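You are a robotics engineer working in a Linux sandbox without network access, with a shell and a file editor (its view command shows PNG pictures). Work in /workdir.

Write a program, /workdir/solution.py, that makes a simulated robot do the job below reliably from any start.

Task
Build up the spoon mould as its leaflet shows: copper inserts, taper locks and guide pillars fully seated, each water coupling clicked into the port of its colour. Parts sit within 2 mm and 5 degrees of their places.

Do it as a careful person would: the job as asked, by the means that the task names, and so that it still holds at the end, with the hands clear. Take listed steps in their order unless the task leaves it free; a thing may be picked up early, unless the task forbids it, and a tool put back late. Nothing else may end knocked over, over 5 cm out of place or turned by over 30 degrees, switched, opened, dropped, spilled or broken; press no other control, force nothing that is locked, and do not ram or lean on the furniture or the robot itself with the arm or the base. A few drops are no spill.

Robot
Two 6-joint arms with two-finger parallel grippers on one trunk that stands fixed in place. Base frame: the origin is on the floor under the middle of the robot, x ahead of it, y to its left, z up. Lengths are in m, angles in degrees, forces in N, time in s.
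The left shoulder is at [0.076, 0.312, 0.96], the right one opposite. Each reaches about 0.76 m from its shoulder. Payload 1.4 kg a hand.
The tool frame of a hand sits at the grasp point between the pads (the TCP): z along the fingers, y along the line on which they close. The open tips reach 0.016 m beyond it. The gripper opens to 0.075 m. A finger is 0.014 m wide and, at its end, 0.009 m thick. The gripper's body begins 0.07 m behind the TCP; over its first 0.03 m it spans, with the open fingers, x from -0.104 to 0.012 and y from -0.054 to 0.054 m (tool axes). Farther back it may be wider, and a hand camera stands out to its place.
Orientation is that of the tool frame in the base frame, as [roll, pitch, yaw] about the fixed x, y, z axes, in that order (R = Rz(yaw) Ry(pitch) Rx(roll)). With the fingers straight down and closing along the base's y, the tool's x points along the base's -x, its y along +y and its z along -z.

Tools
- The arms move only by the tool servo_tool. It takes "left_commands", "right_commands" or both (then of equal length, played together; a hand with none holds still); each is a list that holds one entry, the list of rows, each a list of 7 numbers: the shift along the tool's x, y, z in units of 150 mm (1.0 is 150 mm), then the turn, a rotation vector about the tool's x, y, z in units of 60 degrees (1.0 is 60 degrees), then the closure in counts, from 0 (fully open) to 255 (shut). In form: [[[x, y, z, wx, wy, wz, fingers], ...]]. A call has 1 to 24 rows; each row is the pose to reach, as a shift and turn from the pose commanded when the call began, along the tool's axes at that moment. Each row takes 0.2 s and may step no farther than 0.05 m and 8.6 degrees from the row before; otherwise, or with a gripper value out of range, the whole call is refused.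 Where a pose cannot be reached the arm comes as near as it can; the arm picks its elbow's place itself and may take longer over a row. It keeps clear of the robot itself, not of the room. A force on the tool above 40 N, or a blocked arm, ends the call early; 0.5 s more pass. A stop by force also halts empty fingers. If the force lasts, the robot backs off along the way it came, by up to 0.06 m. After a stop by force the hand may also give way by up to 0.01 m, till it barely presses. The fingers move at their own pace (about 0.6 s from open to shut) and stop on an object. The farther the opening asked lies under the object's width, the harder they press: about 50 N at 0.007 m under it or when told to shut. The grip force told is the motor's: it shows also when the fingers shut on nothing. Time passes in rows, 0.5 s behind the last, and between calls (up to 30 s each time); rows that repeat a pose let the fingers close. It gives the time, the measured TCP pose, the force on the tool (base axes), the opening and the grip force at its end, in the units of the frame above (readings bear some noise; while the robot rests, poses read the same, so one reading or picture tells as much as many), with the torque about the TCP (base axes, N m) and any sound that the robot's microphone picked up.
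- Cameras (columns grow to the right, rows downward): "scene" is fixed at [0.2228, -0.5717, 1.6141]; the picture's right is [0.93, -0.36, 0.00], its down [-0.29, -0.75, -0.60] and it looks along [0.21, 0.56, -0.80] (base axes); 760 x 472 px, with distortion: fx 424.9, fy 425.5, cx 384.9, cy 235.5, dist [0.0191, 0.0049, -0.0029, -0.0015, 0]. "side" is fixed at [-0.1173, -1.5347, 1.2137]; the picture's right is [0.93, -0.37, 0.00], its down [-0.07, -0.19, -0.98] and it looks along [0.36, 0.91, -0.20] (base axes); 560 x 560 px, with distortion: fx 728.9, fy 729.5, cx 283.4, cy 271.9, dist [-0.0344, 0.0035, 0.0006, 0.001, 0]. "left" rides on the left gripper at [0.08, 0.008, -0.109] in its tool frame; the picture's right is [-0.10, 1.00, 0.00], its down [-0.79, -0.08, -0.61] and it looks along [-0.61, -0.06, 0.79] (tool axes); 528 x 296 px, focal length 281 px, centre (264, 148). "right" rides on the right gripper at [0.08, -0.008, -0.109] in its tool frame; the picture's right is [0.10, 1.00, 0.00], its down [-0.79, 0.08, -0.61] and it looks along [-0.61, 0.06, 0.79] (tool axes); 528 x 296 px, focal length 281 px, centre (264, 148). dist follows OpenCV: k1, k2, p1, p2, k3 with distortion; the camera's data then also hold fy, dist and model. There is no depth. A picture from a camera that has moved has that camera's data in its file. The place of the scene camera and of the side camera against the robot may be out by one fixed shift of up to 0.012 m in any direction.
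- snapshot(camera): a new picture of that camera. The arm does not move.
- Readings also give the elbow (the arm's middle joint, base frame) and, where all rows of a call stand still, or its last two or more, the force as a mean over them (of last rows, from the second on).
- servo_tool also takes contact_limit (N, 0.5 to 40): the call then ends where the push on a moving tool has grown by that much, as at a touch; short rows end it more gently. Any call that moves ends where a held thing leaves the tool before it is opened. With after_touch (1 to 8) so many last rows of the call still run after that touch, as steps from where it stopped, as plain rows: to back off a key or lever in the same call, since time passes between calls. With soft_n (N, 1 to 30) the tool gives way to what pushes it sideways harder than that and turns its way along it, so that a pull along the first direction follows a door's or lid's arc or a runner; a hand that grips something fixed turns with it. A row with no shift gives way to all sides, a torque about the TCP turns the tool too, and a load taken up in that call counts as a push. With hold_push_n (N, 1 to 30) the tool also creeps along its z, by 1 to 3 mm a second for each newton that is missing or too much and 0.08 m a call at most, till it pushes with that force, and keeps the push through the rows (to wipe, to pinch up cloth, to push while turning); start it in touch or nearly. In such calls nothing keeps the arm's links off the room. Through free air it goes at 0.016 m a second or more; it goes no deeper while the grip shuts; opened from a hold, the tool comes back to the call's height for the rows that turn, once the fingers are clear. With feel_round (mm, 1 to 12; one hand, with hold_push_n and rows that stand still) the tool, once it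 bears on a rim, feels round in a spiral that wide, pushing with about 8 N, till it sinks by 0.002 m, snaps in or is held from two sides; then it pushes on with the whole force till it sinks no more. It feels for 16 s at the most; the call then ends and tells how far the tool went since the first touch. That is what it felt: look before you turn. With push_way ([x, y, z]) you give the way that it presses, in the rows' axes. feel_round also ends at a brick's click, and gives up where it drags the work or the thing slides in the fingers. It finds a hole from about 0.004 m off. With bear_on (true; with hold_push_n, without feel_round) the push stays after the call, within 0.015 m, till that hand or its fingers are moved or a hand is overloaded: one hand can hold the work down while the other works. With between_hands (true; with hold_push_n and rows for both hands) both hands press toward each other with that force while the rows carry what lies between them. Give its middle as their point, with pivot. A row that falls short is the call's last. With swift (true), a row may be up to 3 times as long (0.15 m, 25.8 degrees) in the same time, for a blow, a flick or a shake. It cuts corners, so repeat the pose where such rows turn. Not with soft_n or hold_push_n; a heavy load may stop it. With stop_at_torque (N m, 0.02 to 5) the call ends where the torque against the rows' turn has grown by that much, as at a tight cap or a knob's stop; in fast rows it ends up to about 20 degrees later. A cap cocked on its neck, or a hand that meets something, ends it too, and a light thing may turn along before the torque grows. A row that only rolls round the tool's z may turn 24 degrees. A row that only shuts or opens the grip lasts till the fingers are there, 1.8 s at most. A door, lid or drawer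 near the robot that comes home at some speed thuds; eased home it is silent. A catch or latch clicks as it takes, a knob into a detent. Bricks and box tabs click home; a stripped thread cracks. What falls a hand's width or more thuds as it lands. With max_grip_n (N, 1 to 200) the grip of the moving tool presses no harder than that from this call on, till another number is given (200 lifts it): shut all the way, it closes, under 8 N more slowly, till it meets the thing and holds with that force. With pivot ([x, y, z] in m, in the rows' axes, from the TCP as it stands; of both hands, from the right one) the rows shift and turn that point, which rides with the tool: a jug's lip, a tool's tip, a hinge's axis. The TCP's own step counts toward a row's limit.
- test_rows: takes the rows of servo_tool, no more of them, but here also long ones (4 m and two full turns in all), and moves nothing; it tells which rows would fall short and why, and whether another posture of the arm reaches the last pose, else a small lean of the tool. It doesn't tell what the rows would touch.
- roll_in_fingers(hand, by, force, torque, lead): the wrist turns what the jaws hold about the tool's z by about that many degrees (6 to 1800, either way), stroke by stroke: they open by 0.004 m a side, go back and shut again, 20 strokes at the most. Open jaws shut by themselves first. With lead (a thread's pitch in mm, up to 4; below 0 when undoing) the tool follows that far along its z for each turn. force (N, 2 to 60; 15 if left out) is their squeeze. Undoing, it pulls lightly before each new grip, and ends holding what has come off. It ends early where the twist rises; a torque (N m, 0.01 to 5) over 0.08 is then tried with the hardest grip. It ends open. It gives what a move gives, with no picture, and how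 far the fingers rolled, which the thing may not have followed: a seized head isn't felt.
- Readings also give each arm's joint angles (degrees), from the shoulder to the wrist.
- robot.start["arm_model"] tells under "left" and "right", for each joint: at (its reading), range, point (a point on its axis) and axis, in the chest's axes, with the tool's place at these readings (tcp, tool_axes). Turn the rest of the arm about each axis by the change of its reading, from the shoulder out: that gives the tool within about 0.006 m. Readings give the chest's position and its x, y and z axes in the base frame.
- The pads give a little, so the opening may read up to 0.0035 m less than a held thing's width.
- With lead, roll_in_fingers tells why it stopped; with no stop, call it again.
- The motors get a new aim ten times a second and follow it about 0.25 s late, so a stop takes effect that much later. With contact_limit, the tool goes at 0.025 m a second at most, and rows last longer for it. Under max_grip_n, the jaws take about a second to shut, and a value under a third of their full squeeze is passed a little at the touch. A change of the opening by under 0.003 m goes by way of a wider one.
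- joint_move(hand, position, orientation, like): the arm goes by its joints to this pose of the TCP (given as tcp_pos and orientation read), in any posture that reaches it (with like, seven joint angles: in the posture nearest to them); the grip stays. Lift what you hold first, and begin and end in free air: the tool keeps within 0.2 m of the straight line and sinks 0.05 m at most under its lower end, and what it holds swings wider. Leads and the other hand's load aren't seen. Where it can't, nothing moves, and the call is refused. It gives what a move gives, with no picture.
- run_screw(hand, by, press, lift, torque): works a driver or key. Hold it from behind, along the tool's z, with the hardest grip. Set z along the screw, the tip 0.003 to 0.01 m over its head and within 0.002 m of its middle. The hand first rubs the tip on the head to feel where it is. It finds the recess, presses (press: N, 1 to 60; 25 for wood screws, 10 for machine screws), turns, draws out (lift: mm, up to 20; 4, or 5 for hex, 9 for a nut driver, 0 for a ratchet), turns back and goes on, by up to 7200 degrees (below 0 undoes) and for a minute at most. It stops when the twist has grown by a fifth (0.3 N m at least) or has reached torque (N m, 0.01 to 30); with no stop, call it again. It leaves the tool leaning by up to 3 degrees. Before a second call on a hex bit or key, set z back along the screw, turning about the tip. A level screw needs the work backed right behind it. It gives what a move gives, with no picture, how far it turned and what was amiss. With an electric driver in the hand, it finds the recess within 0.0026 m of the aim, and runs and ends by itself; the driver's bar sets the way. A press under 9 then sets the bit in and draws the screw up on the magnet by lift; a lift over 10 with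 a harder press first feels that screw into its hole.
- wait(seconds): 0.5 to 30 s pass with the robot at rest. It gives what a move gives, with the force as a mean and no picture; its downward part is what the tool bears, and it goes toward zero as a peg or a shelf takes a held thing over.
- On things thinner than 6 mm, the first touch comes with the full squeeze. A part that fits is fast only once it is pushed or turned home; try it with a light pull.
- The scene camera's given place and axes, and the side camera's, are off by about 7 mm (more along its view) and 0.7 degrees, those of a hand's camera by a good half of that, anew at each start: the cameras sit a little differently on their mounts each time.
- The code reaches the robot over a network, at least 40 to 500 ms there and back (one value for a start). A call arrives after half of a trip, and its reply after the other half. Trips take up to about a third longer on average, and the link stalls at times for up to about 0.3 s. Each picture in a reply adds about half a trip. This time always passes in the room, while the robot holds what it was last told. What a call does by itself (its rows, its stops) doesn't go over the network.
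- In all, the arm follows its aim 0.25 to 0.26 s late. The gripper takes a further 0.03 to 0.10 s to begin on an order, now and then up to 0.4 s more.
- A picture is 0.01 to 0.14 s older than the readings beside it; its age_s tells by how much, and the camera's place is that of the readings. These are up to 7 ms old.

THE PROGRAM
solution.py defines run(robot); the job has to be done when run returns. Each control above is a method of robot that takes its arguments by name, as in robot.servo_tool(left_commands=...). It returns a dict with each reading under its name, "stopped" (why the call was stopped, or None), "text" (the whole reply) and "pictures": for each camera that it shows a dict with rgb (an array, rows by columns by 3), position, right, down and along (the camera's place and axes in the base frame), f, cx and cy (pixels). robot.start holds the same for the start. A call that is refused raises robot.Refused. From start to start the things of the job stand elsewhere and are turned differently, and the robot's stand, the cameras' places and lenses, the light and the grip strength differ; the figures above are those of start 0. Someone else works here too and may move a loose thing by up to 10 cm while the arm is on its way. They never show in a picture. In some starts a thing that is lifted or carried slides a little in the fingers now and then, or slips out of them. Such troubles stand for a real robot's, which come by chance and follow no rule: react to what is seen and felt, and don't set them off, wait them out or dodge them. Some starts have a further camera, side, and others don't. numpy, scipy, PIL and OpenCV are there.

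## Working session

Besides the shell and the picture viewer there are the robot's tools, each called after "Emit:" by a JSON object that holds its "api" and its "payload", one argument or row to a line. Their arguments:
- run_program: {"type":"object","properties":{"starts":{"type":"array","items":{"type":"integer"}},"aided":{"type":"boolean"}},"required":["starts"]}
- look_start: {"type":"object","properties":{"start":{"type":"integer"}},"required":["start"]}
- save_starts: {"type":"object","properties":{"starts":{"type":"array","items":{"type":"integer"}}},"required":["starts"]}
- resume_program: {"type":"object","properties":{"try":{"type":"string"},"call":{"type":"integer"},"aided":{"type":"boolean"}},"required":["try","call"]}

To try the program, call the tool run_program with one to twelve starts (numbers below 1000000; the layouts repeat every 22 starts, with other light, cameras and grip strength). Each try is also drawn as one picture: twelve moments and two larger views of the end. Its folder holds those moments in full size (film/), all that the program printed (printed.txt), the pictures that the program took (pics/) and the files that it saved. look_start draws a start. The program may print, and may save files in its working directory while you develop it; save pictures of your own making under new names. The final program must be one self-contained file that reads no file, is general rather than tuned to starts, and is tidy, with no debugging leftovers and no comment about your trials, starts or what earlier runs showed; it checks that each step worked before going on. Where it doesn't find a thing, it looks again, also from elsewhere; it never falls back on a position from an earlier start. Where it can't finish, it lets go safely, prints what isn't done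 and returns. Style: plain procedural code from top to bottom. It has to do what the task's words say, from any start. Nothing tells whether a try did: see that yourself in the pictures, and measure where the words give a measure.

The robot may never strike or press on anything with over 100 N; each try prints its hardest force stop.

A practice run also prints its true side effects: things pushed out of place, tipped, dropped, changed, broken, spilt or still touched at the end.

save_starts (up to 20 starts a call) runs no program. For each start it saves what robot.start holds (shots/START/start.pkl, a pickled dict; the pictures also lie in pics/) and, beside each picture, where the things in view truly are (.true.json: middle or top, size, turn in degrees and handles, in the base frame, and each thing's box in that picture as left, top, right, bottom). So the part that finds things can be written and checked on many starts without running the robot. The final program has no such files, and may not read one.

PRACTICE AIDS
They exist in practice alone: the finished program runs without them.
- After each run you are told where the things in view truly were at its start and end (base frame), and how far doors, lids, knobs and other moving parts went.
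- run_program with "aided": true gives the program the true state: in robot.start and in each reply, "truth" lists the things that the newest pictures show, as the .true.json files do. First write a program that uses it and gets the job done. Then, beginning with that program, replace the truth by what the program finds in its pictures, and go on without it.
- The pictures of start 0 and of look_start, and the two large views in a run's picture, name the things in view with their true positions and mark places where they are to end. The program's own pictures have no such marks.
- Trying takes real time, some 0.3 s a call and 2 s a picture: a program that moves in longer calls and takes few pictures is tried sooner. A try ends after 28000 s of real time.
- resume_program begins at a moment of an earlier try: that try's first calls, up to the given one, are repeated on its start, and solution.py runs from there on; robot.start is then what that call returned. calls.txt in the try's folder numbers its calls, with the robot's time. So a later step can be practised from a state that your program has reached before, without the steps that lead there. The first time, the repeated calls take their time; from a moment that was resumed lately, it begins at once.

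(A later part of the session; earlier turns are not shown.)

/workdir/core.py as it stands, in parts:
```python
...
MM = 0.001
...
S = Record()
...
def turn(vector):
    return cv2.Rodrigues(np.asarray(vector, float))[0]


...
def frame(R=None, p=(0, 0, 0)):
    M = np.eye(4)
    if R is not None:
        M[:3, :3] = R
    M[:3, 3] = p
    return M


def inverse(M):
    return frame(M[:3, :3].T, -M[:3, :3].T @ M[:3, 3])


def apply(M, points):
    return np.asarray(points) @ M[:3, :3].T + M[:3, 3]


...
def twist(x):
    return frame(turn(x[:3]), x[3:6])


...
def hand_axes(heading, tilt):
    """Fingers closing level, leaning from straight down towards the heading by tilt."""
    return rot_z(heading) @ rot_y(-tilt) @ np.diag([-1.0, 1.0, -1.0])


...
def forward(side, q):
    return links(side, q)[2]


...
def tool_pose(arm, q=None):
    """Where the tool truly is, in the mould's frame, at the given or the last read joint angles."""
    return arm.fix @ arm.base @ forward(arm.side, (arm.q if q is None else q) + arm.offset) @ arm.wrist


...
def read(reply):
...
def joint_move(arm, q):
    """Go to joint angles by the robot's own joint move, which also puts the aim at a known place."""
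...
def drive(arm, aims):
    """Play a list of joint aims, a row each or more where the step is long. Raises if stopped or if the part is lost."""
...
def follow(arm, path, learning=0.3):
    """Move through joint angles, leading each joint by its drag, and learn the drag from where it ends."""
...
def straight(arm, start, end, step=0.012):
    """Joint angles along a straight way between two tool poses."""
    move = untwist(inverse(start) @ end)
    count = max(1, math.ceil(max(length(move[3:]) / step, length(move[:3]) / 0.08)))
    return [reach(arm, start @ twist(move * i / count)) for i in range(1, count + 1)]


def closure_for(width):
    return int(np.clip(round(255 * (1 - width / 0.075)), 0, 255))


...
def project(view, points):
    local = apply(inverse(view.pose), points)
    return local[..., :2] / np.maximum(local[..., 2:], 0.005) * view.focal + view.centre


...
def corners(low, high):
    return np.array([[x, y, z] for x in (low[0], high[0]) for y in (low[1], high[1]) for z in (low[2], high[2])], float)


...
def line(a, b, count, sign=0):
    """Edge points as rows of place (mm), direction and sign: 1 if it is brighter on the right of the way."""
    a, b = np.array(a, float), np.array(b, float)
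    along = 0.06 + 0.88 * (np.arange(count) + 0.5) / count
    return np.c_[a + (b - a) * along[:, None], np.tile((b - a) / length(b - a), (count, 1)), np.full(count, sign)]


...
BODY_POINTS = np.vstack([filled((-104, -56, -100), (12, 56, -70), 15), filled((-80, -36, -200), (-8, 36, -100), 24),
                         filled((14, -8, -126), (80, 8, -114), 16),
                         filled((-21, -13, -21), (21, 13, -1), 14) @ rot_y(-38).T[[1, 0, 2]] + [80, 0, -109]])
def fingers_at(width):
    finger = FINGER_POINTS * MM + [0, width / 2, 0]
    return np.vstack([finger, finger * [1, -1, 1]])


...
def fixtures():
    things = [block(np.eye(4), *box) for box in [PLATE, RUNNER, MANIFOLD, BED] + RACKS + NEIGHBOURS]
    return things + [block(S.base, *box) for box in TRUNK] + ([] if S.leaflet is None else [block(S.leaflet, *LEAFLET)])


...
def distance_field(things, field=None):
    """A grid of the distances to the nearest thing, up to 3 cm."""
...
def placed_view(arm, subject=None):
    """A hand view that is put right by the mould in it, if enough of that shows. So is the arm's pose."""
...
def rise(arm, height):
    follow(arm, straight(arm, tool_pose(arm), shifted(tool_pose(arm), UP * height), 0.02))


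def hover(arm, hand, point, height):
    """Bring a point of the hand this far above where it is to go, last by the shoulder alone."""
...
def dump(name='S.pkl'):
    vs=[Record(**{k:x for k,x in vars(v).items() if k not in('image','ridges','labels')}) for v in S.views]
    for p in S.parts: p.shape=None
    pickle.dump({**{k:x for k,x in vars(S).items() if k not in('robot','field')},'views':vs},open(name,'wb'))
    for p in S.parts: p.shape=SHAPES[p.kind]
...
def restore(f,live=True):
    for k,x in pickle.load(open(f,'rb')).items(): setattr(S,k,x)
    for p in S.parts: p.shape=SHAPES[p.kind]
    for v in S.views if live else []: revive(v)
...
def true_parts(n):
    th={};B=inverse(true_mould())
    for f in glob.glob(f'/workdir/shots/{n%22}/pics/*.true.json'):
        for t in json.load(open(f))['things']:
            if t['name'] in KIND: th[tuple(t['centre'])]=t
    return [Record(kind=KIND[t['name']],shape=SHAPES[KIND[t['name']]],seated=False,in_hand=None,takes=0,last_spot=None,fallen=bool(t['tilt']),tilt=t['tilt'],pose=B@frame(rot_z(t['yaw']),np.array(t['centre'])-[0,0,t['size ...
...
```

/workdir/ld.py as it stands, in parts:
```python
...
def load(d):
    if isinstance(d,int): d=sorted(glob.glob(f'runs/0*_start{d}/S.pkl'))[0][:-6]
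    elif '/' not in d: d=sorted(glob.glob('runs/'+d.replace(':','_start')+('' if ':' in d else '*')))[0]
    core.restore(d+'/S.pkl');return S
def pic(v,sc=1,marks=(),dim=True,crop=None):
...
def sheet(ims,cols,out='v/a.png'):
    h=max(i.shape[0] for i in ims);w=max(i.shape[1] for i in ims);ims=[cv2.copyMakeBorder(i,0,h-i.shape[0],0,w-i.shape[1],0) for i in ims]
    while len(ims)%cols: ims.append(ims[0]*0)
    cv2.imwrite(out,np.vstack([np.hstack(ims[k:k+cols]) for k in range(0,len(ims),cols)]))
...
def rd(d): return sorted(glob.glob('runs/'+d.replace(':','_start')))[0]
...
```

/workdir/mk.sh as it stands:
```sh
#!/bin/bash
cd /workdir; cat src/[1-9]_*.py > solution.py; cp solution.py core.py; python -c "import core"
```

```bash
cd /workdir; cat > t43.py <<'E'
from ld import *
load('023:21');ims=[]
for v in S.views:
    def box(lo,hi,M):
        C=project(v,apply(M,corners(lo,hi)*MM));return [(C[a],C[b]) for a in range(8) for b in range(a) if bin(a^b).count('1')==1]
    c=project(v,apply(v.other,[[-.02,0,-.09]]))[0];sc=2.0
    im=pic(v,sc,[(project(v,apply(v.other,fingers_at(v.ow))),(0,255,0)),(project(v,apply(v.other,BODY_POINTS[-60:]*MM)),(0,255,255))],False,(c,520,480))[::-1,::-1].copy()
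    o=np.round(c-np.array([520,480])/2/sc)
    for lo,hi,col in (((-104,-56,-100),(12,56,-70),(0,0,255)),((-80,-36,-200),(-8,36,-100),(255,0,0))):
        for a,b in box(lo,hi,v.other): cv2.line(im,tuple(((a-o+.5)*sc).astype(int).tolist()),tuple(((b-o+.5)*sc).astype(int).tolist()),col,1,cv2.LINE_AA)
    ims.append(np.ascontiguousarray((255*(im[::-1,::-1]/255.)**.7).astype(np.uint8)))
sheet(ims,3)
E
python t43.py
```

```text
(no output)
```

View /workdir/v/a.png

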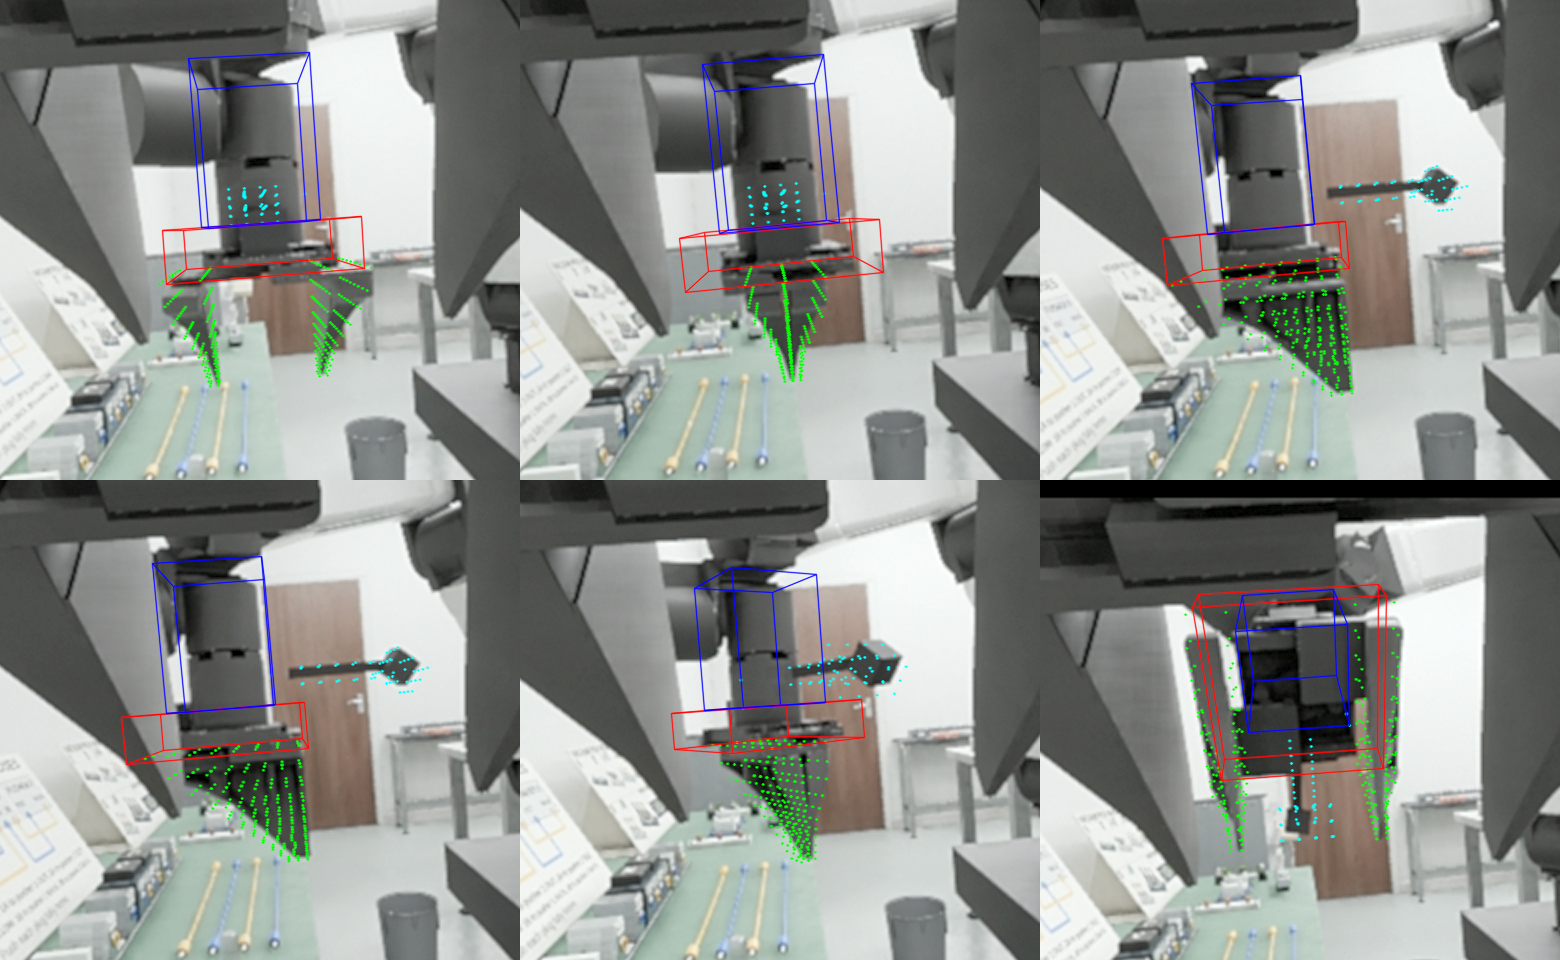

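```bash
cd /workdir; cat > exp.py <<'E'
R=S.robot;restore('/workdir/runs/020_start21/S0.pkl',False);S.robot=R;S.views=[];read(R.start)
S.parts=true_parts(21);S.field=distance_field(fixtures());S.caution=.03
for arm in S.arms: joint_move(arm,arm.reading)
arm=S.arms[1];arm.closure=closure_for(.02)
for side,y0 in ((1,-.122),):
 for tilt in (15,):
  for depth in (4,8,14,21):
    tipz=16*math.cos(math.radians(tilt))+7*math.sin(math.radians(tilt))
    H=frame(hand_axes(0,tilt),[-.04,y0-side*(.010+.018),(tipz-depth)*MM])
    hover(arm,H,np.zeros(3),0.035);v=placed_view(arm)
    follow(arm,straight(arm,tool_pose(arm),H));follow(arm,straight(arm,tool_pose(arm),H))
    start=arm.aim.copy();out=[]
    for k in range(1,11):
        drive(arm,[start+[.3*k,0,0,0,0,0]]*2)
        P=apply(tool_pose(arm),[[.007,arm.width/2,.016],[-.007,arm.width/2,.016]])
        out.append(f'{(y0-P[:,1].max())*1e3:.1f}({S.log[-1][4][1]:.0f})')
    print('depth',(-P[:,2]*1e3),bool(v.placed),'inner face to plate',*out)
    drive(arm,[start]*2);rise(arm,.05)
E
./mk.sh
```

```text
(no output)
```

Emit:
{"api": "resume_program", "payload": {
  "try": "020_start21",
  "call": 33
}}

```text
start 21: the program ran to its end; ended at 147 s after 70 calls; force stops 0; side effects: none; picture: runs/024_start21/film.png
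truly, at the start (base frame, m): cavity insert middle [0.423, 0.156, 0.752], turned -136.0 degrees; cavity insert middle [0.377, 0.041, 0.752], turned -146.0 degrees; cavity insert middle [0.418, -0.046, 0.752], turned -70.0 degrees; cavity insert middle [0.441, -0.196, 0.752], turned 53.0 degrees; guide pillar middle [0.687, -0.164, 0.778], turned 163.0 degrees; guide pillar middle [0.691, -0.227, 0.778], turned 27.0 degrees; guide pillar middle [0.552, -0.262, 0.778], turned -149.0 degrees; thick guide pillar middle [0.439, -0.308, 0.778], turned 96.0 degrees; taper lock middle [0.446, 0.041, 0.757], turned 165.0 degrees; taper lock middle [0.405, 0.231, 0.757], turned -156.0 degrees; blue water coupling middle [0.595, 0.271, 0.763], turned -138.0 degrees; red water coupling middle [0.518, 0.201, 0.763], turned -71.0 degrees; blue hose plug middle [0.396, -0.438, 0.747], turned 180.0 degrees; yellow hose plug middle [0.436, -0.438, 0.747], turned 180.0 degrees; blue hose plug middle [0.476, -0.438, 0.747], turned 180.0 degrees; yellow hose plug middle [0.516, -0.438, 0.747], turned 180.0 degrees
truly, at the end (base frame, m): cavity insert middle [0.423, 0.156, 0.752], turned -136.0 degrees; cavity insert middle [0.377, 0.041, 0.752], turned -146.0 degrees; cavity insert middle [0.418, -0.046, 0.752], turned -70.0 degrees; cavity insert middle [0.441, -0.196, 0.752], turned 53.0 degrees; guide pillar middle [0.687, -0.164, 0.778], turned 163.0 degrees; guide pillar middle [0.691, -0.227, 0.778], turned 27.0 degrees; guide pillar middle [0.552, -0.262, 0.778], turned -149.0 degrees; thick guide pillar middle [0.439, -0.308, 0.778], turned 96.0 degrees; taper lock middle [0.446, 0.041, 0.757], turned 165.0 degrees; taper lock middle [0.405, 0.231, 0.757], turned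 -156.0 degrees; blue water coupling middle [0.595, 0.271, 0.763], turned -138.0 degrees; red water coupling middle [0.518, 0.201, 0.763], turned -71.0 degrees; yellow hose plug middle [0.516, -0.438, 0.747], turned 180.0 degrees; blue hose plug middle [0.476, -0.438, 0.747], turned 180.0 degrees; mould leaflet middle [0.829, 0.0, 0.873], turned -90.0 degrees; yellow hose plug middle [0.436, -0.438, 0.747], turned 180.0 degrees
depth [18.6 14.8] True inner face to plate 16.2(-3) 15.8(-1) 15.5(-3) 11.8(-2) 8.6(-3) 8.3(-2) 7.8(-3) 7.9(-6) 7.7(-4) 7.6(-5)
END [t=147 real=73 cpu=2 m=174 v=4]
```

```bash
cd /workdir; cat runs/024_start21/log.txt | cut -c1-220
```

```text
depth [5.3 1.6] True inner face to plate 18.7(-4) 15.2(-6) 12.3(-4) 11.5(-5) 8.5(-6) 8.2(-5) 7.6(-6) 7.2(-6) 7.2(-6) 7.0(-7)
depth [10.   6.4] True inner face to plate 18.0(-2) 17.4(-4) 16.7(-4) 13.5(-5) 11.3(-4) 8.6(-4) 7.2(-6) 7.0(-6) 6.3(-6) 5.7(-7)
depth [16.3 12.6] True inner face to plate 17.4(-4) 16.9(-4) 16.2(-4) 13.1(-5) 10.7(-6) 8.5(-4) 8.2(-3) 8.2(-5) 8.0(-6) 7.5(-5)
depth [18.6 14.8] True inner face to plate 16.2(-3) 15.8(-1) 15.5(-3) 11.8(-2) 8.6(-3) 8.3(-2) 7.8(-3) 7.9(-6) 7.7(-4) 7.6(-5)
END [t=147 real=73 cpu=2 m=174 v=4]
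```

```bash
cd /workdir; rm -f exp.py; ls -la runs/01[78]*/S.pkl | awk '{print $5/1e6, $9}'; cat > t44.py <<'E'
from ld import *
D={}
for d in ['018:110','018:120','018:115','018:117','018:124','017:1','017:2','017:9']:
    try: core.restore(rd(d)+'/S.pkl',False)
    except Exception as e: print(d,e);continue
    for a in S.arms:
        rows=[]
        for i,v in enumerate(S.views):
            if v.arm is a and getattr(v,'placed',None) and v.placed.count>90 and v.placed.share>.75:
                held=i>=15 and any(s[2] is not None for s in pickle.loads(v.state))
                rows.append(dict(i=i,q=v.q,pose=v.pose,info=v.placed.information,held=held,count=v.placed.count))
        D[d,a.name]=dict(rows=rows,base=S.base,mount=a.mount,side=a.side)
        print(d,a.name,len(rows),sum(not r['held'] for r in rows))
pickle.dump(D,open('v/cal.pkl','wb'))
E
python t44.py
```

```text
49.123 runs/017_start1/S.pkl
40.9261 runs/017_start2/S.pkl
33.3731 runs/017_start9/S.pkl
44.6485 runs/018_start110/S.pkl
146.111 runs/018_start115/S.pkl
208.466 runs/018_start117/S.pkl
46.5483 runs/018_start120/S.pkl
018:110 left 31 23
018:110 right 19 15
018:120 left 26 18
018:120 right 32 22
018:115 left 161 153
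018:115 right 18 11
018:117 left 255 245
018:117 right 35 30
018:124 [Errno 2] No such file or directory: 'runs/018_start124/S.pkl'Traceback (most recent call last):
  File "/workdir/t44.py", line 9, in <module>
    if v.arm is a and getattr(v,'placed',None) and v.placed.count>90 and v.placed.share>.75:
                                                   ^^^^^^^^^^^^^^
AttributeError: 'bool' object has no attribute 'count'
```

```bash
cd /workdir; sed -i "s/,'018:124','017:1','017:2','017:9'//" t44.py; python t44.py >/dev/null; cat > t45.py <<'E'
from ld import *
D=pickle.load(open('v/cal.pkl','rb'))
def torques(q):
    a=np.radians(q[1]);b=np.radians(q[1]+q[2]-90);c=np.radians(q[1]+q[2]+q[3]-90)
    hand=np.cos(c);return np.array([np.sin(a),np.cos(b),hand])
def model(x,d,q,mode):
    sh=frame(p=[.06,.3*d['side'],.96])
    base=twist(np.r_[0,0,x[2:6]])@d['base']@sh@frame(turn([x[0],x[1],0]))@inverse(sh)
    qq=q+x[6:12];t=torques(qq);g=x[18:]
    if mode: qq=qq+np.array([0,g[0]*t[0]+g[1]*t[1]+g[2]*t[2],g[3]*t[1]+g[4]*t[2],g[5]*t[2],0,0])
    return base@forward(d['side'],qq)@twist(x[12:18])
def cal(d,rows,mode,usual,gs):
    spread=np.r_[np.radians([.5,.6,1.5]),.012,.012,.003,[1.8]*6,np.radians([.2]*3),[.001]*3,gs]
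    floor=np.diag(np.r_[np.radians([.15]*3),[.0007]*3]**2)
    W=[np.linalg.inv(np.linalg.cholesky(np.linalg.inv(r['info']+np.eye(6))+floor)) for r in rows]
    def f(s):
        x=usual+s*spread;E=[]
        for r,w in zip(rows,W):
            gap=inverse(r['pose'])@model(x,d,r['q'],mode)@d['mount'];e=w@np.r_[cv2.Rodrigues(gap[:3,:3])[0].ravel(),gap[:3,3]];E.append(e/(1+e@e/30)**.25)
        return np.concatenate(E+[s])
    s=least_squares(f,np.zeros(24),method='lm',xtol=1e-4,ftol=1e-4);return usual+s.x*spread,s.cost
U=np.r_[0,math.radians(-.8),np.zeros(13),-.0015,0,-.002,np.zeros(6)]
def uniq(rows):
    out=[]
    for r in rows:
        if not r['held'] and all(np.abs(r['q']-o['q']).max()>4 for o in out): out.append(r)
    return out
if __name__=='__main__':
  for k,d in D.items():
    rows=uniq(d['rows'])
    for mode in (0,1):
        x,c=cal(d,rows,mode,U,[.6]*6)
        E=np.array([(model(x,d,r['q'],mode)-r['pose']@inverse(d['mount']))[:3,3]*1e3 for r in rows])
        print(k,len(rows),mode,round(c,1),'rms',np.sqrt((E**2).mean(0)),'g',x[18:],'pitch',round(math.degrees(x[1]),2),'wr',x[15:18]*1e3,np.degrees(x[12:15]))
E
python t45.py
```

```text
('018:110', 'left') 23 0 53.5 rms [1.02 0.94 0.66] g [0. 0. 0. 0. 0. 0.] pitch -1.22 wr [-0.85 -0.24 -2.59] [-0.02 -0.02 -0.04]
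('018:110', 'left') 23 1 45.9 rms [1.   0.8  0.65] g [ 0.38 -0.27  0.16  0.81  0.09  0.28] pitch -1.1 wr [-1.11 -0.1  -2.47] [-0.05 -0.   -0.05]
('018:110', 'right') 15 0 37.4 rms [0.78 0.93 0.82] g [0. 0. 0. 0. 0. 0.] pitch -1.13 wr [-1.79 -0.1  -1.75] [ 0.01 -0.03 -0.02]
('018:110', 'right') 15 1 31.7 rms [0.81 0.79 0.78] g [ 0.67 -0.44  0.18  0.14 -0.12  0.13] pitch -1.08 wr [-2.02 -0.03 -1.84] [-0.05  0.04 -0.02]
('018:120', 'left') 18 0 28.3 rms [0.63 0.77 0.73] g [0. 0. 0. 0. 0. 0.] pitch -0.82 wr [-1.28 -0.12 -2.1 ] [ 0.11 -0.04 -0.05]
('018:120', 'left') 18 1 22.5 rms [0.62 0.59 0.65] g [ 0.5  -0.21  0.07  0.33  0.13  0.24] pitch -0.74 wr [-1.52 -0.04 -1.9 ] [ 0.12 -0.   -0.05]
('018:120', 'right') 18 0 34.5 rms [0.56 1.07 0.61] g [0. 0. 0. 0. 0. 0.] pitch -0.91 wr [-1.74 -0.09 -1.64] [-0.12  0.03  0.03]
('018:120', 'right') 18 1 29.1 rms [0.59 1.02 0.61] g [ 0.41 -0.28  0.09  0.07 -0.05  0.4 ] pitch -0.89 wr [-1.86  0.02 -1.37] [-0.16  0.09  0.02]
('018:115', 'left') 32 0 51.2 rms [0.62 0.8  0.67] g [0. 0. 0. 0. 0. 0.] pitch -1.22 wr [-1.62 -0.1  -3.08] [ 0.08 -0.07  0.03]
('018:115', 'left') 32 1 37.8 rms [0.66 0.62 0.58] g [ 0.41 -0.06  0.13  0.48  0.27  0.26] pitch -1.14 wr [-1.86  0.07 -2.46] [ 0.07 -0.01  0.03]
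('018:115', 'right') 11 0 25.1 rms [0.93 1.03 0.79] g [0. 0. 0. 0. 0. 0.] pitch -0.86 wr [-1.16  0.43 -1.92] [-0.25  0.02 -0.01]
('018:115', 'right') 11 1 13.6 rms [0.63 0.71 0.62] g [ 0.79 -0.1   0.18  0.4   0.21  0.26] pitch -0.68 wr [-1.64  0.27 -1.61] [-0.27  0.07 -0.  ]
('018:117', 'left') 40 0 75.2 rms [0.82 0.85 0.61] g [0. 0. 0. 0. 0. 0.] pitch -0.76 wr [-1.76 -0.27 -2.66] [ 0.12 -0.04  0.02]
('018:117', 'left') 40 1 56.0 rms [0.86 0.62 0.5 ] g [ 0.45  0.05 -0.07  0.43  0.36  0.31] pitch -0.71 wr [-1.9  -0.31 -2.29] [ 0.12 -0.05  0.02]
('018:117', 'right') 18 0 34.8 rms [0.58 0.74 0.71] g [0. 0. 0. 0. 0. 0.] pitch -1.26 wr [-1.53  0.09 -2.05] [-0.12  0.18  0.  ]
('018:117', 'right') 18 1 27.9 rms [0.46 0.69 0.47] g [ 0.31  0.34  0.22  0.46  0.26 -0.11] pitch -1.16 wr [-1.57  0.08 -2.05] [-0.12  0.19  0.  ]
```

```bash
cd /workdir; cat > t46.py <<'E'
from t45 import *
G=np.array([.5,-.15,.12,.4,.15,.23])
for it in range(3):
    U2=np.r_[U[:18],G];X=np.array([cal(d,uniq(d['rows']),1,U2,[.5]*6)[0] for d in D.values()]);m=X.mean(0)
    G=G+1.5*(m[18:]-G);U[[1,15,17]]=m[[1,15,17]];print(G,math.degrees(m[1]),m[15:18]*1e3,m[6:12],m[3:6]*1e3)
for mode,u in ((0,np.r_[0,math.radians(-.8),np.zeros(13),-.0015,0,-.002,np.zeros(6)]),(1,np.r_[U[:18],G])):
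    A=[]
    for k,d in D.items():
        rows=uniq(d['rows']);x,c=cal(d,[r for r in rows if r['i']<15],mode,u,[1e-6]*6)
        for r in rows:
            if r['i']>=15: A.append(np.r_[r['q'][1],r['q'][2],(model(x,d,r['q'],mode)-r['pose']@inverse(d['mount']))[:3,3]*1e3])
    A=np.array(A)
    for lo,hi in ((0,50),(50,65),(65,85),(85,180)):
        s=(A[:,1]>lo)&(A[:,1]<=hi);print(mode,lo,hi,s.sum(),A[s,2:].mean(0),A[s,2:].std(0))
E
python t46.py
```

```text
[ 0.56 -0.34  0.11  0.66  0.13  0.29] -0.927636501293399 [-1.69 -0.01 -2.02] [-0.38  0.43  0.31  0.87  0.17  0.73] [15.06  0.13 -1.53]
[ 0.55 -0.52  0.12  0.83  0.11  0.31] -0.9371253845944034 [-1.74 -0.01 -2.08] [-0.37  0.57  0.22  0.79  0.18  0.73] [15.13  0.12 -1.42]
[ 0.56 -0.64  0.12  0.96  0.09  0.32] -0.934245592718594 [-1.77 -0.01 -2.14] [-0.38  0.68  0.16  0.73  0.18  0.73] [15.18  0.12 -1.3 ]
0 0 50 6 [ 0.52 -0.77  1.22] [0.76 1.02 0.64]
0 50 65 17 [0.45 0.01 0.94] [0.91 1.14 0.98]
0 65 85 38 [ 0.44 -0.12  0.86] [0.86 1.34 1.07]
0 85 180 55 [-0.08 -0.01  0.15] [0.86 0.93 0.74]
1 0 50 6 [ 0.71 -0.49  0.01] [0.63 0.97 0.59]
1 50 65 17 [0.46 0.02 0.11] [0.82 0.84 0.79]
1 65 85 38 [ 0.37 -0.11  0.06] [0.82 1.05 0.75]
1 85 180 55 [ 0.08 -0.1   0.1 ] [0.97 0.74 0.69]
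```

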